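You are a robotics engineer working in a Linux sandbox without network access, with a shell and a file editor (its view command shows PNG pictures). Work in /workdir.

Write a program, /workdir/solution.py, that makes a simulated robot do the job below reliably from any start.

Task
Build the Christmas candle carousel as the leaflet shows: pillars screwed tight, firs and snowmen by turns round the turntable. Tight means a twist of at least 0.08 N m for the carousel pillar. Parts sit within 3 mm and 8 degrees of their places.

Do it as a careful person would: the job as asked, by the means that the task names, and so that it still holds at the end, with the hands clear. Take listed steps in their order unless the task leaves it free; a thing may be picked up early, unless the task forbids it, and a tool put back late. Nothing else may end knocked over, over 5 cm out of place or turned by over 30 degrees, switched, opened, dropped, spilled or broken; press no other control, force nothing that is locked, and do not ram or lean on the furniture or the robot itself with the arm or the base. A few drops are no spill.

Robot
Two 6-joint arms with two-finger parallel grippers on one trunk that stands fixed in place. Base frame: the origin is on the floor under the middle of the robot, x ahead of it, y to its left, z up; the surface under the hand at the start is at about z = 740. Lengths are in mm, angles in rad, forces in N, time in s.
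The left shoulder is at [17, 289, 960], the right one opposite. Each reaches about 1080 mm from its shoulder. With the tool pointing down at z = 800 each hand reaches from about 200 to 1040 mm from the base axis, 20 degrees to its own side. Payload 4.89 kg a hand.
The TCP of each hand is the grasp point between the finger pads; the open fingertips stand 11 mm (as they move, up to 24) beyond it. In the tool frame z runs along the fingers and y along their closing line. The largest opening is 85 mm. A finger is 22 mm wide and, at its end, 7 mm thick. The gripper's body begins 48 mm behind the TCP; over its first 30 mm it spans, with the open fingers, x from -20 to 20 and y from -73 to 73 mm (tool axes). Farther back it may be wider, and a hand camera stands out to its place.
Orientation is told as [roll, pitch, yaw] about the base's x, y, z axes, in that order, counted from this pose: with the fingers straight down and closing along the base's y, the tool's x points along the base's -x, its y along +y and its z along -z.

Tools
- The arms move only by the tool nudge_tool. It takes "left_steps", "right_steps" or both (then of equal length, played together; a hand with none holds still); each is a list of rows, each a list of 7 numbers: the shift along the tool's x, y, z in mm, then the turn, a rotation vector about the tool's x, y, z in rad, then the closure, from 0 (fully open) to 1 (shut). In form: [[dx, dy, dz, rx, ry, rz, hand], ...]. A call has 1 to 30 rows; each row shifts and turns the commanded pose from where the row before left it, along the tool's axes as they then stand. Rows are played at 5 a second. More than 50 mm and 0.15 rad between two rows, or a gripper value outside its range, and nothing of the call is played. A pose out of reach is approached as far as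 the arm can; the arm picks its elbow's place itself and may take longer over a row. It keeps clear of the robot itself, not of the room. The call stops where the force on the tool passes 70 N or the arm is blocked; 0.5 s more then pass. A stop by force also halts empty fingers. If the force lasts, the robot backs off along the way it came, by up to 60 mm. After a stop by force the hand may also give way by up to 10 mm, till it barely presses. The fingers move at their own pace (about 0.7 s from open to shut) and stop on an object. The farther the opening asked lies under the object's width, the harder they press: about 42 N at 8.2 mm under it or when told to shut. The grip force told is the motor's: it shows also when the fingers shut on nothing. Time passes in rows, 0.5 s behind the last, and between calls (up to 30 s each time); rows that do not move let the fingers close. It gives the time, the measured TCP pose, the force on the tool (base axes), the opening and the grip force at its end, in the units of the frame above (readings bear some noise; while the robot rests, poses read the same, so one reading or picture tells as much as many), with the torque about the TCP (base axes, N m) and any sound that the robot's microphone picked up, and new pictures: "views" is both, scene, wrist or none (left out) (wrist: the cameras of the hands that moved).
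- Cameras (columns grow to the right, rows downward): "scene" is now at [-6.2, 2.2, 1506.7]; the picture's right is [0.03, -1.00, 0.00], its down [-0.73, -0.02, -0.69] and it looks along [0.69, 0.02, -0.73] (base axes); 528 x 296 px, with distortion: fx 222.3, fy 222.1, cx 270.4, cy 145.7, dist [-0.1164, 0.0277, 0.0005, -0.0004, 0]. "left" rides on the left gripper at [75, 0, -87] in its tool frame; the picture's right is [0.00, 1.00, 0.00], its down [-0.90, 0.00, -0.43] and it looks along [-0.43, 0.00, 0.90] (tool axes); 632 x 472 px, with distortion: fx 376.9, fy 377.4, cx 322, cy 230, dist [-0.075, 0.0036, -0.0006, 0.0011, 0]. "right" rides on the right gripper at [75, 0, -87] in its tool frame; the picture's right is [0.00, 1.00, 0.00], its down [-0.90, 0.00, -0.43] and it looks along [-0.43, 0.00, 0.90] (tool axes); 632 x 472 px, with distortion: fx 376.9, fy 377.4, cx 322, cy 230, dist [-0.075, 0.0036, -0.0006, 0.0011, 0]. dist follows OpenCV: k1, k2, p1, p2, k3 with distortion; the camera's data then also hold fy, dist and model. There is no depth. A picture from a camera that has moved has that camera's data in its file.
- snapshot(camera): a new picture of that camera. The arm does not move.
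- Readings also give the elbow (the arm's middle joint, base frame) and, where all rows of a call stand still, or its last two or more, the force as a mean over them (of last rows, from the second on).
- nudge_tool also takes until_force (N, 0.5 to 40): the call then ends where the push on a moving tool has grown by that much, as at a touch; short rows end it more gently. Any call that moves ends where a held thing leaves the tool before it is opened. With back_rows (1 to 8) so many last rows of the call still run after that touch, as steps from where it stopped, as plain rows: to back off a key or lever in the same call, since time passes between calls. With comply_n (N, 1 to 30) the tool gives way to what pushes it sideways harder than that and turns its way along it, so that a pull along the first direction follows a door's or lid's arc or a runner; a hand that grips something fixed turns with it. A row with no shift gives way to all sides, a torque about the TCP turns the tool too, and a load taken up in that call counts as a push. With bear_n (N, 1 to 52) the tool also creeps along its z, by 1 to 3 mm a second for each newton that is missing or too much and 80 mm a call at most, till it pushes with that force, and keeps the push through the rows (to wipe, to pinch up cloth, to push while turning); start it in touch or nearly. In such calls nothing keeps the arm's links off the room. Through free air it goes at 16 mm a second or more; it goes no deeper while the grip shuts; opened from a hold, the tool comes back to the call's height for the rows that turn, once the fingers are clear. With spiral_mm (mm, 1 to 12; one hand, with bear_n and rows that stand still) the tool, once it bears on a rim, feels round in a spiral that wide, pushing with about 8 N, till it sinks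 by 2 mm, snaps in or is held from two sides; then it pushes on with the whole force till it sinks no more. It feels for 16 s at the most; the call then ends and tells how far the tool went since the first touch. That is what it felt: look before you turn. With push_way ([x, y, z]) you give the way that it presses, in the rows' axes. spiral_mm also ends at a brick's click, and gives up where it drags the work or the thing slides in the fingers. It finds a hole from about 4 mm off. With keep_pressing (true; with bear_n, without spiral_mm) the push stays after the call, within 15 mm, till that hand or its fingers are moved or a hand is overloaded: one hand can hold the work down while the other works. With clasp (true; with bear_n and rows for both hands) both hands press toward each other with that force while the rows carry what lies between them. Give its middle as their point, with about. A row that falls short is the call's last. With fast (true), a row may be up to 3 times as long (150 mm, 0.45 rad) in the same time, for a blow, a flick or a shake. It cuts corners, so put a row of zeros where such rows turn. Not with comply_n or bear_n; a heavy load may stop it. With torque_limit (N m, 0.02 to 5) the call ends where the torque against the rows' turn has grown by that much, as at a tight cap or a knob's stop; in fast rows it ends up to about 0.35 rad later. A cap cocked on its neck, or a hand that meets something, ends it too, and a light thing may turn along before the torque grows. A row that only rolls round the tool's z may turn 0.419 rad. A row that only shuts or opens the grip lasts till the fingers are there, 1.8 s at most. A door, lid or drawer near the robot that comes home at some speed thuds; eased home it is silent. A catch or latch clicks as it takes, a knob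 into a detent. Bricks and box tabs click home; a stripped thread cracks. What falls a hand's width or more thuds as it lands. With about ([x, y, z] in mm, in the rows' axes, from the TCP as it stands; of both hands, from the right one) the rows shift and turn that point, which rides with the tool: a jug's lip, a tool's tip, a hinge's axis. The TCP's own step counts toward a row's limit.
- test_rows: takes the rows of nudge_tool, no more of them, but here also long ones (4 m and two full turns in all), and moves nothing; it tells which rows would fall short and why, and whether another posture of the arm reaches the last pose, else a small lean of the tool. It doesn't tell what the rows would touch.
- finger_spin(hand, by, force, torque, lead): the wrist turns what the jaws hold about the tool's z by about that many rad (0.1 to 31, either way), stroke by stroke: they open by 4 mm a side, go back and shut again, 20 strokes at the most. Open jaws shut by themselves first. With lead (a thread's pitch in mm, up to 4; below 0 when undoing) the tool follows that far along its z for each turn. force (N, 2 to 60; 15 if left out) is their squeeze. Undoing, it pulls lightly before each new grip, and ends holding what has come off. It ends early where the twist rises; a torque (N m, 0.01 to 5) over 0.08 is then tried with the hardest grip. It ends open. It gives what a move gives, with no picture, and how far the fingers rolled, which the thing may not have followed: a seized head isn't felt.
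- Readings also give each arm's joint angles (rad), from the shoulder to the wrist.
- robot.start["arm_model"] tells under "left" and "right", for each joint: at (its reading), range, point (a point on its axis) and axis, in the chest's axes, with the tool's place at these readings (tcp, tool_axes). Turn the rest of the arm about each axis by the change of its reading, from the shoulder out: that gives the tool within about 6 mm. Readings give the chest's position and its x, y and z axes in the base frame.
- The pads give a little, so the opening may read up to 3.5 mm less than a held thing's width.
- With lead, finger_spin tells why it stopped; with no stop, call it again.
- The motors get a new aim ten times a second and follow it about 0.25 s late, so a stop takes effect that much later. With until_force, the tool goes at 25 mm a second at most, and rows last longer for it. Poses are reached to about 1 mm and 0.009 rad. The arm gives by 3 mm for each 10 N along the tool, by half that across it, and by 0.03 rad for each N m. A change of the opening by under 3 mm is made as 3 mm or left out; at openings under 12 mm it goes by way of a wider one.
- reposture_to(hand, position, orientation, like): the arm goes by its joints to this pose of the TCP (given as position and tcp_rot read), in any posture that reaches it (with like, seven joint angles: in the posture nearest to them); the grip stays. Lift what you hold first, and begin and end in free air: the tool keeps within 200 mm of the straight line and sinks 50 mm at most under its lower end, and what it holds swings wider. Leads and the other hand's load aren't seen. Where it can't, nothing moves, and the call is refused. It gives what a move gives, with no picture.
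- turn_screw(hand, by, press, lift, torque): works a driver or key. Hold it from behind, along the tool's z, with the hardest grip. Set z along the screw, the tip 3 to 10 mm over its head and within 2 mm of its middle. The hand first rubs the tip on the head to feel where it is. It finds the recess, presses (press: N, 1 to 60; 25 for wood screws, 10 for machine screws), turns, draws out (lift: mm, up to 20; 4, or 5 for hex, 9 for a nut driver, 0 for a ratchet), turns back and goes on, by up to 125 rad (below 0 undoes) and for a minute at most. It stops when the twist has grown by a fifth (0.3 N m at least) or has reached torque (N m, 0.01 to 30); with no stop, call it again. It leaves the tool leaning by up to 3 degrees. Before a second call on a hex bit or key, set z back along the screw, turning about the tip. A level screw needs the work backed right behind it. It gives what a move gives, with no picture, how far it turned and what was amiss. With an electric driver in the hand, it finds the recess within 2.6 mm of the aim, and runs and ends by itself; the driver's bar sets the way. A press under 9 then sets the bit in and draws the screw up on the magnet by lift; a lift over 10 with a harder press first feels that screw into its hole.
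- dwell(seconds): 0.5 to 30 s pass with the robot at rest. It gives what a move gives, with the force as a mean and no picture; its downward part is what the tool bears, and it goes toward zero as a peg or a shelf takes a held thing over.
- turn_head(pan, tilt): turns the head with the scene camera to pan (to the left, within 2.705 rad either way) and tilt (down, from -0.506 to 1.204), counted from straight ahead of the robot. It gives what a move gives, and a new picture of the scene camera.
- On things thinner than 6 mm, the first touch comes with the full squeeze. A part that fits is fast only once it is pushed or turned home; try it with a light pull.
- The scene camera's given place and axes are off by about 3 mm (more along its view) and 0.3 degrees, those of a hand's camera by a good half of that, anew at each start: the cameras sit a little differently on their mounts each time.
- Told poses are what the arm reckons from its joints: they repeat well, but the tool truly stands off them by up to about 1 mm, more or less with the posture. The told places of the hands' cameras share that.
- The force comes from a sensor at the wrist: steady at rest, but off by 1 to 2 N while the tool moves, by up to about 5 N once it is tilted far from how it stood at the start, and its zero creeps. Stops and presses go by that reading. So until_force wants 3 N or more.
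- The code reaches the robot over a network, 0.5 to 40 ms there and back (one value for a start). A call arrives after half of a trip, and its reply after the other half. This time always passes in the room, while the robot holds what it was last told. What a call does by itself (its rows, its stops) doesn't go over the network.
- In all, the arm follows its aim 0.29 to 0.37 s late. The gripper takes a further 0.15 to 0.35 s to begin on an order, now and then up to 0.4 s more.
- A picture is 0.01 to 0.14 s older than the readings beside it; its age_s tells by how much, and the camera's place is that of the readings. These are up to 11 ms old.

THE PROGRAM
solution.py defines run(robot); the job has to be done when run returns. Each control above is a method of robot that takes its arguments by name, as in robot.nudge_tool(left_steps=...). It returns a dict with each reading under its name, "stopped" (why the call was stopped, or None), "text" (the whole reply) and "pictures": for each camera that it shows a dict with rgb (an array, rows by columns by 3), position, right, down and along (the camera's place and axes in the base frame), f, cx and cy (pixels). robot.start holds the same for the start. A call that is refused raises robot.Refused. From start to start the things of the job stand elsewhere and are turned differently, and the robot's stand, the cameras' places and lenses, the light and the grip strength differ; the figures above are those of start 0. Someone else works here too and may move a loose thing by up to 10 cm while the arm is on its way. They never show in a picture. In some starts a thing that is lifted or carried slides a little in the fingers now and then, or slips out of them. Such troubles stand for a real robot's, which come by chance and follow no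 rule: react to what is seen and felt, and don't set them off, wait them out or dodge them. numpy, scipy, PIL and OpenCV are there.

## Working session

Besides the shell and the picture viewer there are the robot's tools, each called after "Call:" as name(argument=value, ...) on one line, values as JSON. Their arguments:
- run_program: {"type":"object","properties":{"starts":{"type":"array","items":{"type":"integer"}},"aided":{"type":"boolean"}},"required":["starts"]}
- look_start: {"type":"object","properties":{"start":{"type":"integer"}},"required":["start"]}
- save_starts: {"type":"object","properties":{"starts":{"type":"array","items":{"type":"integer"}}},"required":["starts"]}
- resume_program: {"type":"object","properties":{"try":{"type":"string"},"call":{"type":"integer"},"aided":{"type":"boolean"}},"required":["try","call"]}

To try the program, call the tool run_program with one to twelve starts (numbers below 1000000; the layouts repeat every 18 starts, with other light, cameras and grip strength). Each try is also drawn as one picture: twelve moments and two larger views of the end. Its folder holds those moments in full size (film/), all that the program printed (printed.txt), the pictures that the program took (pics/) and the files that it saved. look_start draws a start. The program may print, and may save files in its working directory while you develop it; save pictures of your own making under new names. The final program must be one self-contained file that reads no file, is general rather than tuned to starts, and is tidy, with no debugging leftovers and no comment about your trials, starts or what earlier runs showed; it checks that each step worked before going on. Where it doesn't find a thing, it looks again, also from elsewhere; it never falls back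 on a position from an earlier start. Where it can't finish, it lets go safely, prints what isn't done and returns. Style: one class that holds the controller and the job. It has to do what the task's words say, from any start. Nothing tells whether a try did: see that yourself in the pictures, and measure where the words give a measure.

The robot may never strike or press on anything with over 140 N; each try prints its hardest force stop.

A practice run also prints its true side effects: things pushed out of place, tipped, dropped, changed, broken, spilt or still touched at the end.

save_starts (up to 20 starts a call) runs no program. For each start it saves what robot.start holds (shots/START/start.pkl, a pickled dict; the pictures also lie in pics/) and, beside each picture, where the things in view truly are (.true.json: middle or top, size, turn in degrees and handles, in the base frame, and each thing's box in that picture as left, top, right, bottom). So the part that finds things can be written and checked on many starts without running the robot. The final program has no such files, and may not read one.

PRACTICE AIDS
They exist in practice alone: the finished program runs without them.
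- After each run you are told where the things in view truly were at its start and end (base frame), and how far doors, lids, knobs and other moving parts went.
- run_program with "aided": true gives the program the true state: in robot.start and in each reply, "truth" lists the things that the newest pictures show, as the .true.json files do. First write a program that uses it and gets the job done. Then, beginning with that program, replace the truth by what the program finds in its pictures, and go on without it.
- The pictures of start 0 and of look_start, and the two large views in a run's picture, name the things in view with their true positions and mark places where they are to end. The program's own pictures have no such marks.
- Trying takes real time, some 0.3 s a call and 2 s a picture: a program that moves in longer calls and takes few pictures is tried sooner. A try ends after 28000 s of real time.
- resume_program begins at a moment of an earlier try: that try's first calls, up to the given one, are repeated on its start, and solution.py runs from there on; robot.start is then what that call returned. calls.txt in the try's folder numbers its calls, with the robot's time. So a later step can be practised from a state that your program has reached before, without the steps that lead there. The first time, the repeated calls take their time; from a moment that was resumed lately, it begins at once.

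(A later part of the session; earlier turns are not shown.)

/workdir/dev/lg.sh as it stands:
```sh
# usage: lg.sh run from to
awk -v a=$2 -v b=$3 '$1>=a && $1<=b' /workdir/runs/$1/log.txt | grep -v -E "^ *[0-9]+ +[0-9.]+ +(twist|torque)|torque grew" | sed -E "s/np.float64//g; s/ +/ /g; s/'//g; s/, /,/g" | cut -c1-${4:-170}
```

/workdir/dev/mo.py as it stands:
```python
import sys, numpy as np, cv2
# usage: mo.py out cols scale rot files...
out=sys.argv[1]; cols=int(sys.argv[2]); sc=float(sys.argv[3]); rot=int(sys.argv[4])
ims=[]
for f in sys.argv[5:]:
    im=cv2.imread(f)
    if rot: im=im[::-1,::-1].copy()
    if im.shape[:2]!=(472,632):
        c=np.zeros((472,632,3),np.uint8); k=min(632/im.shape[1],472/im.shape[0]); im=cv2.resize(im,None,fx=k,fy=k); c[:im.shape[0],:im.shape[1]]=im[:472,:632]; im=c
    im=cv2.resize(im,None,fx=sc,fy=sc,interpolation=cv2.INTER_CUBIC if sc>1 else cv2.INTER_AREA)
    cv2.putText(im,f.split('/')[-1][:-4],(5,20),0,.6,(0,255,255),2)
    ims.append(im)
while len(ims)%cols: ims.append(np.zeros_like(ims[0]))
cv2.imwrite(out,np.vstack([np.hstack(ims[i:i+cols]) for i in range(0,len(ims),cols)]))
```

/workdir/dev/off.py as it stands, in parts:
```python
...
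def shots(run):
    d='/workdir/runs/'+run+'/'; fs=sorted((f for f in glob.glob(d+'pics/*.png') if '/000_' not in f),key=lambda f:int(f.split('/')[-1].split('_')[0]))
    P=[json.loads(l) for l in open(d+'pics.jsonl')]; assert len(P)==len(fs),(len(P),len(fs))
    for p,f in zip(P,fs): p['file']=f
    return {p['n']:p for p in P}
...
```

```bash
cd /workdir; for s in 36 37 38 39 40 41 42 43; do echo "== $s"; grep -E "INJECT|identify|search|SETBACK|FAILED|STEP (tidy|relay)|left the" runs/016_start$s/log.txt | sed -E "s/np.float64//g; s/ +/ /g; s/'//g; s/, /,/g" | cut -c1-190 | head -32; done
```

```text
== 36
 43 90.1 INJECT turntable [820.0,-276.1,819.6]
 46 93.7 SETBACK the turntable slipped out
 71 136.5 identify turntable [825.0,-262.5,833.8] True mid [822.4,-264.2,833.8] lean 0.0 bearing 0.0 sup 0.97 true d[-0.4,0.2,0.1] z740.0 tilt0 yaw58.0
 80 152.9 INJECT fir [702.5,-151.5,853.2]
 83 156.9 SETBACK the fir slipped out
 102 185.5 search fir [([639,-362,768],0)]
 108 202.5 identify fir [700.3,-201.7,753.1] True mid [700.2,-202.6,753.4] lean 84.88 bearing -94.96 sup 0.81 true d[-0.2,0.7,-0.4] z737.0 tilt84 yaw175.0
 108 202.5 STEP tidy fir
 131 252.9 INJECT pillar [865.4,124.1,830.0]
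 134 256.7 SETBACK the pillar slipped out
 160 304.3 identify pillar [870.0,125.0,814.9] True mid [865.5,124.2,814.9] lean 0.0 bearing 0.0 sup 0.92 true d[0.5,-0.2,-0.5] z740.0 tilt0 yaw-76.0
 171 322.6 INJECT snowman [539.8,67.8,845.6]
 174 326.4 SETBACK the snowman slipped out
 199 372.4 identify snowman [525.0,37.5,767.8] True mid [524.7,21.3,750.9] lean 89.95 bearing -107.15 sup 0.86 true d[1.1,-0.0,0.1] z736.0 tilt90 yaw163.0
 199 372.4 STEP tidy snowman
== 37
 42 92.1 INJECT bridge [573.2,27.0,805.5]
 45 96.0 SETBACK the bridge slipped out
 70 143.9 identify bridge [572.5,25.0,746.0] False mid [484.3,1.6,746.0] lean 0.0 bearing 162.54 sup 0.13 true d[87.7,24.4,0.0] z740.0 tilt0 yaw-115.0
 70 143.9 search bridge [([572,26,746],0)]
 77 161.1 identify bridge [717.5,-570.1,826.2] False mid [670.0,-658.6,810.2] lean 0.0 bearing -135.36 sup 0.07 true d[-98.0,684.6,-64.2] z740.0 tilt0 yaw-115.0
 83 174.7 identify bridge [474.3,14.8,751.1] False mid [389.5,31.0,793.5] lean 0.0 bearing 165.19 sup 0.1 true d[182.5,-5.0,-47.5] z740.0 tilt0 yaw-115.0
 90 193.1 identify bridge [495.8,-47.3,748.3] False mid [433.6,28.1,751.3] lean 0.0 bearing 105.75 sup 0.09 true d[138.4,-2.1,-5.3] z740.0 tilt0 yaw-115.0
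 115 247.1 identify bridge [572.5,25.0,746.0] False mid [484.1,1.6,746.0] lean 0.0 bearing 162.54 sup 0.13 true d[87.9,24.4,0.0] z740.0 tilt0 yaw-115.0
 115 247.1 search bridge [([572,26,746],0)]
 122 267.9 identify bridge [759.5,-682.1,749.8] False mid [655.9,-674.7,746.0] lean 0.0 bearing -174.5 sup 0.05 true d[-83.9,700.7,0.0] z740.0 tilt0 yaw-115.0
 128 282.6 identify bridge [495.8,-48.9,752.2] False mid [425.4,-15.8,750.3] lean 0.0 bearing 112.11 sup 0.07 true d[146.6,41.8,-4.3] z740.0 tilt0 yaw-115.0
 135 300.4 identify bridge [571.5,19.2,750.5] False mid [482.1,7.4,766.8] lean 0.0 bearing 162.73 sup 0.1 true d[89.9,18.6,-20.8] z740.0 tilt0 yaw-115.0
 159 356.6 identify bridge [572.5,25.0,746.0] False mid [484.0,1.8,746.0] lean 0.0 bearing 162.5 sup 0.13 true d[88.0,24.2,0.0] z740.0 tilt0 yaw-115.0
 159 356.6 search bridge [([572,26,746],0)]
 166 375.0 identify bridge [687.5,-581.6,817.0] False mid [607.1,-660.5,817.6] lean 0.0 bearing -160.56 sup 0.07 true d[-35.1,686.5,-71.6] z740.0 tilt0 yaw-115.0
 172 388.5 identify bridge [446.3,-87.4,750.9] False mid [448.2,-51.4,754.7] lean 0.0 bearing 90.11 sup 0.21 true d[123.8,77.4,-8.7] z740.0 tilt0 yaw-115.0
 178 402.6 identify bridge [479.2,-42.1,748.9] False mid [423.5,27.6,760.3] lean 0.0 bearing 90.06 sup 0.28 true d[148.5,-1.6,-14.3] z740.0 tilt0 yaw-115.0
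 188 422.9 INJECT finial [682.1,83.5,836.1]
 191 427.0 SETBACK the finial slipped out
 216 475.6 identify bridge [572.5,25.0,746.0] False mid [483.9,0.5,746.0] lean 0.0 bearing 163.0 sup 0.11 true d[88.1,25.5,0.0] z740.0 tilt0 yaw-115.0
 222 489.8 identify finial [680.0,97.5,754.4] True mid [680.3,99.0,750.3] lean 72.18 bearing 97.01 sup 0.72 true d[-0.3,2.0,-0.3] z736.0 tilt90 yaw0.0
 222 489.8 search bridge [([572,26,746],0)]
 228 505.8 identify bridge [474.8,40.8,751.9] False mid [384.6,15.9,754.7] lean 0.0 bearing 44.22 sup 0.05 true d[187.4,10.1,-8.7] z740.0 tilt0 yaw-115.0
 235 520.3 identify bridge [730.9,-586.6,804.6] False mid [670.7,-664.0,780.2] lean 0.0 bearing -119.31 sup 0.07 true d[-98.7,690.0,-34.2] z740.0 tilt0 yaw-115.0
 241 533.8 identify bridge [492.5,-47.9,750.1] False mid [403.6,-11.0,750.2] lean 0.0 bearing -40.89 sup 0.06 true d[168.4,37.0,-4.2] z740.0 tilt0 yaw-115.0
 266 586.4 identify bridge [572.5,25.0,746.0] False mid [485.7,5.3,746.0] lean 0.0 bearing 158.9 sup 0.14 true d[86.3,20.7,0.0] z740.0 tilt0 yaw-115.0
 272 600.6 identify finial [680.0,97.5,754.4] True mid [680.6,99.0,749.8] lean 79.48 bearing 96.06 sup 0.78 true d[-0.6,2.0,0.2] z736.0 tilt90 yaw0.0
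 272 600.6 search bridge [([572,26,746],0)]
 279 620.7 identify bridge [750.7,-676.6,753.8] False mid [645.9,-690.2,757.1] lean 0.0 bearing -173.48 sup 0.05 true d[-73.9,716.2,-11.1] z740.0 tilt0 yaw-115.0
 285 634.4 identify bridge [472.2,13.0,755.4] False mid [427.6,-50.9,757.1] lean 0.0 bearing 90.08 sup 0.2 true d[144.4,76.9,-11.1] z740.0 tilt0 yaw-115.0
 291 648.5 identify bridge [571.7,19.6,749.6] False mid [483.5,-0.9,746.0] lean 0.0 bearing 164.75 sup 0.12 true d[88.5,26.9,0.0] z740.0 tilt0 yaw-115.0
 315 707.9 identify bridge [572.5,25.0,746.0] False mid [484.4,1.6,746.0] lean 0.0 bearing 162.09 sup 0.13 true d[87.6,24.4,0.0] z740.0 tilt0 yaw-115.0
== 38
 42 85.9 INJECT finial [595.7,-12.2,861.0]
 45 90.0 SETBACK the finial slipped out
 69 131.0 identify finial [660.0,0.0,754.4] True mid [657.3,-1.5,750.3] lean 88.19 bearing -156.46 sup 0.9 true d[-1.4,0.5,-0.3] z739.0 tilt90 yaw-66.0
 69 131.0 STEP tidy finial
 69 131.0 STEP relay finial
 87 172.4 identify finial [595.8,29.7,749.9] True mid [595.5,30.8,751.2] lean 89.06 bearing -179.31 sup 0.94 true d[-0.5,0.2,-1.2] z739.0 tilt90 yaw-89.0
 87 172.4 STEP tidy finial
 107 215.1 INJECT fir [687.0,4.5,836.1]
 110 219.2 SETBACK the fir slipped out
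 129 247.2 search fir [([642,-274,768],0)]
 135 264.8 identify fir [654.3,-27.9,749.8] True mid [654.2,-28.7,750.4] lean 101.55 bearing -133.5 sup 0.84 true d[-0.2,0.8,0.7] z728.0 tilt102 yaw-52.0
 135 264.8 STEP tidy fir
 157 312.2 INJECT turntable [761.2,-78.4,824.6]
 160 315.8 SETBACK the turntable slipped out
 185 360.0 identify turntable [757.5,-95.0,833.8] True mid [757.0,-97.3,833.8] lean 0.0 bearing 0.0 sup 0.89 true d[-0.0,0.3,0.1] z740.0 tilt0 yaw68.0
 195 382.0 INJECT candle [684.1,-116.0,886.9]
 198 385.6 SETBACK the candle slipped out
 216 412.6 search candle [([567,-263,771],0)]
 222 430.9 identify candle [720.5,-110.1,751.9] True mid [720.8,-109.4,753.0] lean 90.68 bearing 10.61 sup 0.87 true d[-0.5,0.4,0.0] z744.0 tilt90 yaw100.0
 222 430.9 STEP tidy candle
 222 430.9 STEP relay candle
 222 430.9 STEP relay candle
 222 430.9 SETBACK no grip picks up the fallen candle
 240 478.7 search candle [([567,-263,771],0)]
 246 496.4 identify candle [717.7,-109.1,750.2] True mid [721.0,-109.4,753.0] lean 90.73 bearing 10.56 sup 0.91 true d[-0.6,0.5,-0.0] z744.0 tilt90 yaw100.0
 246 496.4 STEP tidy candle
 246 496.4 STEP relay candle
 246 496.4 STEP relay candle
 246 496.4 SETBACK no grip picks up the fallen candle
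 264 538.3 search candle [([567,-263,771],0)]
 270 555.1 identify candle [719.6,-109.6,751.7] True mid [720.8,-109.4,753.0] lean 90.68 bearing 10.59 sup 0.89 true d[-0.5,0.5,0.0] z744.0 tilt90 yaw100.0
 270 555.1 STEP tidy candle
== 39
 43 90.4 INJECT turntable [766.5,-134.0,822.9]
 46 94.2 SETBACK the turntable slipped out
 71 138.0 identify turntable [767.5,-142.5,833.8] True mid [766.3,-145.5,833.8] lean 0.0 bearing 0.0 sup 0.95 true d[1.7,-0.5,0.1] z740.0 tilt0 yaw-171.0
 83 161.1 INJECT pillar [858.3,177.6,842.9]
 86 165.2 SETBACK the pillar slipped out
 111 210.3 identify pillar [857.5,177.5,814.9] True mid [857.9,177.5,814.9] lean 0.0 bearing 0.0 sup 0.96 true d[1.1,0.5,-0.5] z740.0 tilt0 yaw-100.0
 120 225.4 INJECT candle [675.7,-84.1,848.3]
 123 229.4 SETBACK the candle slipped out
 141 256.7 search candle [([619,-292,771],0)]
 147 275.6 identify candle [656.8,-119.4,747.7] True mid [657.3,-119.1,748.1] lean 89.31 bearing -114.78 sup 0.95 true d[1.5,-0.2,-0.1] z737.0 tilt90 yaw155.0
 147 275.6 STEP tidy candle
 147 275.6 STEP relay candle
 170 337.8 INJECT fir [836.7,71.6,805.2]
 173 341.8 SETBACK the fir slipped out
 192 372.9 search fir [([659,-246,768],0)]
 199 395.1 identify fir [864.3,95.1,751.0] True mid [863.9,95.3,749.7] lean 102.47 bearing 40.89 sup 0.79 true d[0.0,-0.3,1.4] z732.0 tilt102 yaw23.0
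 199 395.1 STEP tidy fir
 199 395.1 STEP relay fir
 219 447.8 identify fir [553.6,169.2,749.6] True mid [552.7,172.4,750.9] lean 101.9 bearing -177.26 sup 0.81 true d[1.4,0.6,0.2] z730.0 tilt102 yaw121.0
 219 447.8 STEP tidy fir
== 40
 43 92.5 INJECT turntable [835.8,-168.5,801.6]
 46 96.4 SETBACK the turntable slipped out
 71 139.8 identify turntable [837.5,-167.5,833.8] True mid [836.0,-168.0,833.8] lean 0.0 bearing 0.0 sup 0.98 true d[-1.0,0.0,0.1] z740.0 tilt0 yaw176.0
 82 161.3 INJECT finial [830.6,225.1,833.1]
 85 165.2 SETBACK the finial slipped out
 110 213.6 identify finial [805.0,187.5,754.4] True mid [806.8,189.0,750.7] lean 90.28 bearing 29.64 sup 0.93 true d[-0.7,1.1,-0.7] z736.0 tilt90 yaw-61.0
 110 213.6 STEP tidy finial
 110 213.6 STEP relay finial
 110 213.6 STEP relay finial
 110 213.6 SETBACK no grip picks up the fallen finial
 134 270.6 identify finial [805.0,187.5,754.4] True mid [806.8,188.8,750.7] lean 91.29 bearing 27.97 sup 0.92 true d[-0.8,1.2,-0.7] z736.0 tilt90 yaw-61.0
 134 270.6 STEP tidy finial
 134 270.6 STEP relay finial
 134 270.6 STEP relay finial
 134 270.6 SETBACK no grip picks up the fallen finial
 158 325.9 identify finial [805.0,187.5,754.4] True mid [806.8,188.9,750.8] lean 89.99 bearing 29.07 sup 0.92 true d[-0.8,1.1,-0.8] z736.0 tilt90 yaw-61.0
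 158 325.9 STEP tidy finial
 158 325.9 STEP relay finial
 158 325.9 STEP relay finial
 158 325.9 SETBACK no grip picks up the fallen finial
 168 350.4 INJECT fir [802.7,-81.2,797.9]
 171 354.7 SETBACK the fir slipped out
 196 403.6 identify finial [805.0,187.5,754.4] True mid [806.8,188.8,750.6] lean 92.91 bearing 28.53 sup 0.87 true d[-0.8,1.3,-0.6] z736.0 tilt90 yaw-61.0
 196 403.6 search fir [([714,-327,768],0)]
 203 422.9 identify fir [853.4,-103.0,754.1] True mid [853.3,-102.9,753.3] lean 84.31 bearing -22.66 sup 0.76 true d[-1.4,1.0,-0.3] z734.0 tilt84 yaw-116.0
 203 422.9 STEP tidy finial
 203 422.9 STEP relay finial
 203 422.9 STEP relay finial
 203 422.9 SETBACK no grip picks up the fallen finial
 228 479.4 identify finial [805.0,187.5,754.4] True mid [806.7,188.9,750.8] lean 92.26 bearing 28.51 sup 0.89 true d[-0.7,1.1,-0.8] z736.0 tilt90 yaw-61.0
 228 479.4 search fir [([714,-327,768],0)]
 235 498.2 identify fir [853.2,-102.9,754.1] True mid [853.1,-102.8,753.6] lean 84.97 bearing -22.44 sup 0.7 true d[-1.2,0.8,-0.6] z734.0 tilt84 yaw-116.0
== 41
 41 87.0 SETBACK the fingers did not close on the finial
 66 134.1 identify finial [815.0,172.5,754.4] True mid [814.9,172.0,754.4] lean 0.0 bearing 0.0 sup 0.96 true d[0.1,-1.0,-0.4] z740.0 tilt0 yaw177.0
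 76 152.0 INJECT bridge [644.5,-16.1,953.9]
 79 155.9 SETBACK the bridge slipped out
 103 198.7 identify bridge [637.5,-12.5,746.0] False mid [537.6,20.0,751.0] lean 0.0 bearing -3.6 sup 0.09 true d[99.4,-33.0,-5.0] z740.0 tilt180 yaw-46.0
 103 198.7 search bridge [([637,-13,746],180)]
 110 219.1 identify bridge [528.6,88.6,750.8] False mid [444.0,50.6,753.7] lean 0.0 bearing -128.38 sup 0.06 true d[193.0,-63.6,-7.7] z740.0 tilt180 yaw-46.0
 116 231.4 identify bridge [768.9,638.6,790.7] False mid [682.2,703.9,768.8] lean 0.0 bearing -25.04 sup 0.07 true d[-45.2,-716.9,-22.8] z740.0 tilt180 yaw-46.0
 122 242.2 identify bridge [760.1,-606.6,826.3] False mid [703.7,-700.2,813.1] lean 0.0 bearing -121.47 sup 0.09 true d[-66.7,687.2,-67.1] z740.0 tilt180 yaw-46.0
 145 289.5 identify bridge [637.5,-12.5,746.0] False mid [534.2,29.1,750.9] lean 0.0 bearing -4.33 sup 0.09 true d[102.8,-42.1,-4.9] z740.0 tilt180 yaw-46.0
 145 289.5 search bridge [([637,-13,746],180)]
 151 304.9 identify bridge [775.4,-628.4,806.6] False mid [725.4,-711.4,778.8] lean 0.0 bearing -127.11 sup 0.07 true d[-88.4,698.4,-32.8] z740.0 tilt180 yaw-46.0
 157 315.5 identify bridge [767.7,647.4,788.0] False mid [676.5,713.8,766.2] lean 0.0 bearing -22.51 sup 0.06 true d[-39.5,-726.8,-20.2] z740.0 tilt180 yaw-46.0
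 163 328.8 identify bridge [527.1,83.4,752.2] False mid [469.7,16.9,764.3] lean 17.43 bearing -103.24 sup 0.19 true d[167.3,-29.9,-18.3] z740.0 tilt180 yaw-46.0
 186 379.3 identify bridge [637.5,-12.5,746.0] False mid [535.0,19.5,753.7] lean 0.0 bearing -4.49 sup 0.08 true d[102.0,-32.5,-7.7] z740.0 tilt180 yaw-46.0
 186 379.3 search bridge [([637,-13,746],180)]
 192 395.2 identify bridge [742.6,-628.6,804.2] False mid [703.4,-729.7,797.7] lean 0.0 bearing 40.18 sup 0.07 true d[-66.4,716.7,-51.7] z740.0 tilt180 yaw-46.0
 198 407.2 identify bridge [712.6,666.6,748.6] False mid [631.8,725.1,750.5] lean 0.0 bearing 145.74 sup 0.06 true d[5.2,-738.1,-4.5] z740.0 tilt180 yaw-46.0
 204 421.0 identify bridge [516.7,71.8,751.3] False mid [460.2,3.6,751.5] lean 0.0 bearing 77.38 sup 0.08 true d[176.8,-16.6,-5.5] z740.0 tilt180 yaw-46.0
 214 441.5 INJECT turntable [929.5,-188.0,830.4]
 217 445.2 SETBACK the turntable slipped out
 242 489.8 identify turntable [932.5,-187.5,833.8] True mid [931.2,-188.2,833.8] lean 0.0 bearing 0.0 sup 0.92 true d[0.8,-0.8,0.1] z740.0 tilt0 yaw-130.0
 248 503.9 identify bridge [637.5,-12.5,746.0] False mid [537.0,19.0,751.2] lean 0.0 bearing -1.97 sup 0.09 true d[100.0,-32.0,-5.2] z740.0 tilt180 yaw-46.0
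 248 503.9 search bridge [([637,-13,746],180)]
 254 518.8 identify bridge [778.6,-625.6,802.0] False mid [725.3,-705.9,776.1] lean 0.0 bearing -134.35 sup 0.07 true d[-88.3,692.9,-30.1] z740.0 tilt180 yaw-46.0
 260 531.1 identify bridge [528.5,88.5,747.7] False mid [437.6,44.9,753.8] lean 0.0 bearing -133.47 sup 0.06 true d[199.4,-57.9,-7.8] z740.0 tilt180 yaw-46.0
 266 543.6 identify bridge [770.6,633.5,793.2] False mid [693.7,709.2,768.6] lean 0.0 bearing -20.4 sup 0.08 true d[-56.7,-722.2,-22.6] z740.0 tilt180 yaw-46.0
 289 586.6 identify turntable [932.5,-187.5,833.8] True mid [931.1,-188.3,833.8] lean 0.0 bearing 0.0 sup 0.92 true d[0.9,-0.7,0.1] z740.0 tilt0 yaw-130.0
 295 600.5 identify bridge [637.5,-12.5,746.0] False mid [534.4,19.1,754.0] lean 0.0 bearing -1.92 sup 0.08 true d[102.6,-32.1,-8.0] z740.0 tilt180 yaw-46.0
 295 600.5 search bridge [([637,-13,746],180)]
 301 616.1 identify bridge [776.2,-632.0,803.8] False mid [720.2,-700.6,787.5] lean 0.0 bearing -163.71 sup 0.07 true d[-83.2,687.6,-41.5] z740.0 tilt180 yaw-46.0
 307 626.9 identify bridge [728.1,658.0,774.7] False mid [651.2,730.5,754.3] lean 0.0 bearing -18.03 sup 0.09 true d[-14.2,-743.5,-8.3] z740.0 tilt180 yaw-46.0
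== 42
 45 95.9 INJECT turntable [795.1,-167.1,872.5]
 48 99.8 SETBACK the turntable slipped out
 73 143.3 identify turntable [795.0,-167.5,833.8] True mid [795.1,-166.9,833.8] lean 0.0 bearing 0.0 sup 0.88 true d[-0.1,-0.1,0.1] z740.0 tilt0 yaw-47.0
 83 163.6 INJECT pillar [725.1,221.2,836.5]
 86 167.6 SETBACK the pillar slipped out
 111 212.7 identify pillar [722.5,222.5,814.9] True mid [725.2,219.8,814.9] lean 0.0 bearing 0.0 sup 0.9 true d[-1.2,0.2,-0.5] z740.0 tilt0 yaw-81.0
 120 229.2 INJECT candle [576.0,-46.8,838.9]
 123 233.3 SETBACK the candle slipped out
 147 276.5 identify candle [570.0,-50.0,771.1] True mid [570.7,-48.8,771.1] lean 0.0 bearing 0.0 sup 0.95 true d[-0.7,-0.2,0.2] z740.0 tilt0 yaw75.0
 158 298.9 INJECT candle [579.1,-176.3,836.0]
 161 302.8 SETBACK the candle slipped out
 185 346.1 identify candle [575.0,-175.0,771.1] True mid [575.1,-175.5,775.6] lean 0.0 bearing 0.0 sup 0.71 true d[-0.1,-0.5,-0.2] z744.0 tilt0 yaw-101.0
== 43
 42 88.2 INJECT candle [661.8,-223.4,820.6]
 45 92.0 SETBACK the candle slipped out
 63 120.1 search candle [([535,-363,771],0)]
 69 137.1 identify candle [683.2,-190.4,749.2] True mid [683.5,-189.7,748.0] lean 90.07 bearing 55.76 sup 0.95 true d[-0.3,-1.0,-0.0] z740.0 tilt90 yaw146.0
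 69 137.1 STEP tidy candle
 89 180.3 INJECT bridge [524.4,-7.2,863.2]
 92 184.2 SETBACK the bridge slipped out
 117 230.7 identify bridge [525.0,-5.0,746.0] True mid [524.8,-3.4,746.0] lean 0.0 bearing 88.92 sup 1.01 true d[0.2,-0.6,0.0] z740.0 tilt0 yaw-91.0
 127 248.1 INJECT turntable [759.4,-240.7,865.3]
 130 251.9 SETBACK the turntable slipped out
 155 295.2 identify turntable [762.5,-240.0,833.8] True mid [759.3,-240.0,833.8] lean 0.0 bearing 0.0 sup 0.9 true d[-0.3,-1.0,0.1] z740.0 tilt0 yaw148.0
 165 315.7 INJECT pillar [743.1,171.6,854.1]
 168 319.7 SETBACK the pillar slipped out
 193 365.3 identify pillar [740.0,172.5,814.9] True mid [743.1,172.6,814.9] lean 0.0 bearing 0.0 sup 0.92 true d[-1.1,-0.6,-0.5] z740.0 tilt0 yaw-82.0
```

```bash
cd /workdir; grep -v -E "bridge|base" runs/016_start37/log.txt | tail -62 | sed -E "s/np.float64//g; s/ +/ /g; s/'//g; s/, /,/g" | cut -c1-170 | grep -v "None" | head -50; echo; sh dev/lg.sh 016_start39 147 232 190
```

```text
 404 904.6 STEP restand fir
 404 904.6 STEP relay fir
 404 904.6 plan fir [715.2,-150.5,755.1] tight (right,-1.57,19,0,5.5,[-1.44,0.21,-0.0,0.21]) 0.17
 404 904.6 plan fir [682.3,-150.0,759.3] (right,-1.15,19,0,21.0,[-0.0,0.63,-1.31,-1.15]) 0.27
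 407 920.7 sight fir [714.6,-151.1,755.1] moved [-0.6,-0.6,0.0] {out: 0.72,no: 135} true d[-0.4,0.8,0.6] z728.0 tilt102 yaw171.0
 409 925.4 settle 0 [0.0,-0.4,-0.3]
 422 953.6 identify fir [655.7,-150.4,749.2] True mid [653.5,-151.9,750.3] lean 100.84 bearing -179.95 sup 0.77 true d[1.6,0.9,-0.3] z728.0 tilt102 yaw-107.0
 422 953.6 STEP tidy fir
 422 953.6 STEP restand fir
 422 953.6 plan fir [680.9,-151.9,755.5] (right,-1.15,19,0,21.4,[0.0,0.61,-0.65,-1.15]) 0.16
 425 960.8 sight fir [681.6,-151.6,755.5] moved [0.7,0.2,0.0] {out: 0.69,no: 157} true d[0.9,0.7,-0.3] z728.0 tilt102 yaw-107.0
 428 966.7 settle 1 [-0.4,0.1,-0.8]
 434 982.4 plan snowman [675.0,162.5,740.0] (right,0.4,23,0,20.5,[0.65,0.4,0.39,0.4]) 0.73
 434 982.4 STEP drop snowman
 437 990.2 sight snowman [676.9,163.0,740.0] moved [1.9,0.5,0.0] {out: 0.86,no: 130} true d[-0.9,1.0,0.0] z740.0 tilt0 yaw75.0
 439 994.7 settle 0 [-0.3,0.2,-0.0]
 442 997.9 held snowman d [1.0,-0.7,-0.2] w 21.3 {out: 0.79,no: 123} true d[-0.7,0.8,0.6] z779.0 tilt0 yaw74.0
 443 999.3 INJECT snowman [678.0,162.2,805.6]
 446 1003.4 SETBACK the snowman slipped out
 446 1003.4 STEP free_hands 
 446 1003.4 STEP survey 
 465 1035.3 stock 8 True snow(1005,245,740)e361 1075 lacking []
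 472 1055.4 identify snowman [1005.0,245.0,767.8] False mid [1007.3,210.3,766.3] lean 100.35 bearing 89.63 sup 0.14 true d[-359.3,-18.6,-15.5] z738.0 tilt90 yaw45.0
 472 1055.4 search snowman [([668,11,767],0)]
 479 1075.3 identify snowman [995.7,-15.6,762.0] False mid [1023.4,13.4,781.0] lean 0.0 bearing 0.0 sup 0.06 true d[-355.4,-2.4,-13.2] z740.0 tilt0 yaw-134.0
 486 1090.8 identify snowman [1021.3,194.5,776.0] False mid [1028.4,198.6,763.0] lean 74.06 bearing 0.08 sup 0.13 true d[-379.7,-7.6,-11.8] z738.0 tilt90 yaw45.0
 492 1103.0 identify snowman [1008.9,52.5,760.3] False mid [1010.5,62.0,767.8] lean 0.0 bearing 0.0 sup 0.13 true d[-342.5,-51.0,0.0] z740.0 tilt0 yaw-134.0
 509 1129.0 stock 16 True snow(1008,248,740)e363 1071 lacking []
 516 1153.2 identify snowman [1007.5,247.5,767.8] False mid [1014.2,212.4,774.3] lean 0.0 bearing 0.0 sup 0.12 true d[-366.2,-21.4,-22.6] z738.0 tilt90 yaw45.0
 516 1153.2 search snowman [([668,11,767],0)]
 522 1168.2 identify snowman [1022.5,5.7,761.0] False mid [1029.7,20.5,760.5] lean 0.0 bearing 0.0 sup 0.04 true d[-361.7,-9.5,7.2] z740.0 tilt0 yaw-134.0
 528 1178.8 identify snowman [1014.5,204.2,760.9] False mid [1014.2,208.9,747.4] lean 97.07 bearing 87.73 sup 0.24 true d[-366.1,-17.1,3.5] z738.0 tilt90 yaw45.0
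 535 1194.6 identify snowman [1018.2,-153.4,766.3] False mid [1027.2,-142.4,768.8] lean 99.26 bearing 68.09 sup 0.04 true d[-358.9,154.1,-1.9] z740.0 tilt0 yaw-134.0
 553 1225.0 stock 24 True snow(1008,248,740)e363 1088 lacking []
 560 1254.0 identify snowman [1007.5,247.5,767.8] False mid [1016.1,216.8,770.6] lean 0.0 bearing 0.0 sup 0.14 true d[-368.1,-25.8,-18.9] z738.0 tilt90 yaw45.0
 560 1254.0 search snowman [([668,11,767],0)]
 566 1268.1 identify snowman [1028.8,5.6,762.2] False mid [1013.3,15.8,762.2] lean 0.0 bearing 0.0 sup 0.11 true d[-345.3,-4.8,5.6] z740.0 tilt0 yaw-134.0
 572 1279.6 identify snowman [1011.9,66.1,756.6] False mid [1008.4,71.1,771.4] lean 0.0 bearing 0.0 sup 0.13 true d[-340.4,-60.1,-3.6] z740.0 tilt0 yaw-134.0
 579 1296.3 identify snowman [993.2,-90.1,764.2] False mid [1006.2,-123.5,759.1] lean 0.0 bearing 0.0 sup 0.09 true d[-338.2,134.5,8.7] z740.0 tilt0 yaw-134.0
 579 1296.3 STEP stand_back 
 579 1296.3 STEP free_hands 
 581 1303.4 END

 147 275.6 identify candle [656.8,-119.4,747.7] True mid [657.3,-119.1,748.1] lean 89.31 bearing -114.78 sup 0.95 true d[1.5,-0.2,-0.1] z737.0 tilt90 yaw155.0
 147 275.6 STEP tidy candle
 147 275.6 STEP restand candle
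 147 275.6 plan candle [670.4,-90.9,747.7] None 0.28
 147 275.6 plan candle [670.4,-90.9,747.7] None 0.32
 147 275.6 plan candle [670.4,-90.9,747.7] None 0.5
 147 275.6 plan candle [670.4,-90.9,747.7] None 0.43
 147 275.6 plan candle [670.4,-90.9,747.7] None 0.17
 147 275.6 plan candle [670.4,-90.9,747.7] None 0.25
 147 275.6 plan candle [670.4,-90.9,747.7] None 0.29
 147 275.6 plan candle [670.4,-90.9,747.7] None 0.31
 147 275.6 plan candle [670.4,-90.9,747.7] None 0.44
 147 275.6 plan candle [670.4,-90.9,747.7] None 0.53
 147 275.6 plan candle [670.4,-90.9,747.7] None 0.5
 147 275.6 plan candle [670.4,-90.9,747.7] None 0.71
 147 275.6 plan candle [670.4,-90.9,747.7] None 0.79
 147 275.6 plan candle [670.4,-90.9,747.7] None 0.58
 147 275.6 STEP relay candle
 147 275.6 plan candle [670.4,-90.9,747.7] None 0.8
 147 275.6 plan candle [670.4,-90.9,747.7] None 0.84
 147 275.6 plan candle [670.4,-90.9,747.7] None 0.66
 147 275.6 plan candle [670.4,-90.9,747.7] None 0.82
 147 275.6 plan candle [670.4,-90.9,747.7] None 0.42
 147 275.6 plan candle [670.4,-90.9,747.7] None 0.39
 147 275.6 plan candle [670.4,-90.9,747.7] None 0.36
 147 275.6 plan candle [670.4,-90.9,747.7] None 0.39
 147 275.6 plan candle [670.4,-90.9,747.7] None 1.02
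 147 275.6 plan candle [670.4,-90.9,747.7] None 0.82
 147 275.6 plan candle [670.4,-90.9,747.7] None 0.39
 147 275.6 plan candle [670.4,-90.9,747.7] None 0.41
 147 275.6 plan candle [670.4,-90.9,747.7] None 0.5
 147 275.6 plan candle [670.4,-90.9,747.7] None 0.74
 147 275.6 plan candle [670.4,-90.9,747.7] None 0.46
 147 275.6 plan candle [670.4,-90.9,747.7] None 0.47
 147 275.6 plan candle [670.4,-90.9,747.7] None 0.61
 147 275.6 plan candle [670.4,-90.9,747.7] None 0.82
 147 275.6 plan candle [670.4,-90.9,747.7] None 0.74
 147 275.6 plan candle [670.4,-90.9,747.7] None 1.04
 147 275.6 plan candle [670.4,-90.9,747.7] None 1.04
 147 275.6 plan candle [670.4,-90.9,747.7] None 0.89
 147 275.6 plan candle [670.4,-90.9,747.7] None 0.91
 147 275.6 plan candle [670.4,-90.9,747.7] None 0.85
 147 275.6 plan candle [670.4,-90.9,747.7] None 1.07
 147 275.6 plan candle [670.4,-90.9,747.7] None 0.89
 147 275.6 plan candle [670.4,-90.9,747.7] None 0.94
 147 275.6 plan candle [670.4,-90.9,747.7] None 0.87
 147 275.6 plan candle [670.4,-90.9,747.7] None 0.68
 147 275.6 plan candle [670.4,-90.9,747.7] None 0.69
 147 275.6 plan candle [670.4,-90.9,747.7] None 0.42
 147 275.6 plan candle [670.4,-90.9,747.7] None 0.81
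 147 275.6 plan candle [670.4,-90.9,747.7] None 0.83
 147 275.6 plan candle [670.4,-90.9,747.7] None 0.79
 147 275.6 plan candle [670.4,-90.9,747.7] None 0.66
 147 275.6 plan candle [670.4,-90.9,747.7] None 1.01
 147 275.6 STEP restand candle
 147 275.6 plan candle [670.4,-90.9,747.7] tight (right,0.65,46,0,7.0,[-2.0,-0.91,0.52,0.65]) 1.04
 151 298.8 sight candle [670.9,-90.7,747.7] moved [0.5,0.2,0.0] {out: 0.89,no: 135} true d[1.0,-0.4,-0.1] z737.0 tilt90 yaw155.0
 154 304.7 settle 1 [0.5,0.2,-0.8]
 161 322.9 plan fir [837.5,70.0,740.0] (right,0.4,23,0,21.5,[0.39,0.4,0.52,0.4]) 0.93
 161 322.9 STEP drop fir
 164 329.0 sight fir [836.7,71.7,740.0] moved [-0.8,1.7,0.0] {out: 0.8,no: 126} true d[1.3,-0.7,0.0] z740.0 tilt0 yaw-119.0
 166 333.5 settle 0 [0.5,0.5,1.1]
 169 336.4 held fir d [-0.1,-0.0,0.1] w 23.4 {out: 0.57,no: 163} true d[1.6,-0.4,-0.3] z778.0 tilt0 yaw-120.0
 170 337.8 INJECT fir [836.7,71.6,805.2]
 173 341.8 SETBACK the fir slipped out
 173 341.8 STEP free_hands 
 173 341.8 STEP survey 
 192 372.9 stock 8 True 1018 lacking [fir]
 192 372.9 search fir [([659,-246,768],0)]
 199 395.1 identify fir [864.3,95.1,751.0] True mid [863.9,95.3,749.7] lean 102.47 bearing 40.89 sup 0.79 true d[0.0,-0.3,1.4] z732.0 tilt102 yaw23.0
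 199 395.1 STEP tidy fir
 199 395.1 STEP restand fir
 199 395.1 plan fir [843.3,77.4,755.7] None 0.09
 199 395.1 plan fir [843.3,77.4,755.7] None 0.08
 199 395.1 plan fir [843.3,77.4,755.7] None 0.08
 199 395.1 plan fir [843.3,77.4,755.7] None 0.08
 199 395.1 plan fir [843.3,77.4,755.7] None 0.08
 199 395.1 plan fir [843.3,77.4,755.7] None 0.08
 199 395.1 plan fir [843.3,77.4,755.7] None 0.08
 199 395.1 plan fir [843.3,77.4,755.7] None 0.08
 199 395.1 plan fir [843.3,77.4,755.7] None 0.09
 199 395.1 plan fir [843.3,77.4,755.7] None 0.08
 199 395.1 plan fir [843.3,77.4,755.7] None 0.08
 199 395.1 plan fir [843.3,77.4,755.7] None 0.07
 199 395.1 plan fir [843.3,77.4,755.7] None 0.07
 199 395.1 plan fir [843.3,77.4,755.7] None 0.08
 199 395.1 STEP relay fir
 199 395.1 plan fir [843.3,77.4,755.7] (left,1.57,19,0,7.2,[0.71,-0.22,-3.14,-0.22]) 0.08
 199 395.1 plan fir [569.7,115.0,759.6] None 0.12
 199 395.1 plan fir [843.3,77.4,755.7] (left,1.57,19,0,7.1,[0.71,-0.22,-3.14,-0.22]) 0.09
 199 395.1 plan fir [579.7,170.0,759.6] (left,-0.95,19,0,22.3,[-0.0,0.84,1.05,-0.95]) 0.24
 202 404.6 sight fir [843.8,77.1,755.7] moved [0.5,-0.3,0.0] {out: 0.71,no: 120} true d[-0.4,-0.1,1.4] z732.0 tilt102 yaw23.0
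 204 409.3 settle 0 [-0.4,-0.3,-0.9]
 219 447.8 identify fir [553.6,169.2,749.6] True mid [552.7,172.4,750.9] lean 101.9 bearing -177.26 sup 0.81 true d[1.4,0.6,0.2] z730.0 tilt102 yaw121.0
 219 447.8 STEP tidy fir
 219 447.8 STEP restand fir
 219 447.8 plan fir [580.0,173.8,756.6] (left,0.8,19,0,22.0,[-3.09,-0.98,-0.26,0.8]) 0.53
 222 455.3 sight fir [578.8,174.2,756.6] moved [-1.2,0.5,0.0] {out: 0.61,no: 146} true d[2.6,0.4,0.2] z730.0 tilt102 yaw121.0
 224 460.3 settle 0 [0.3,-0.0,0.3]
 230 477.3 STEP stand_back 
 230 477.3 STEP free_hands 
 232 482.8 END
```

```bash
cd /workdir; python3 dev/mo.py /tmp/a.png 3 0.7 1 $(python3 - <<'EOF'
exec(open('/workdir/dev/off.py').read())
P=shots('016_start37')
ns=[n for n in P if 446<n<473]
print(*[P[n]['file'] for n in ns[:9]])
EOF
)
```

```text
(no output)
```

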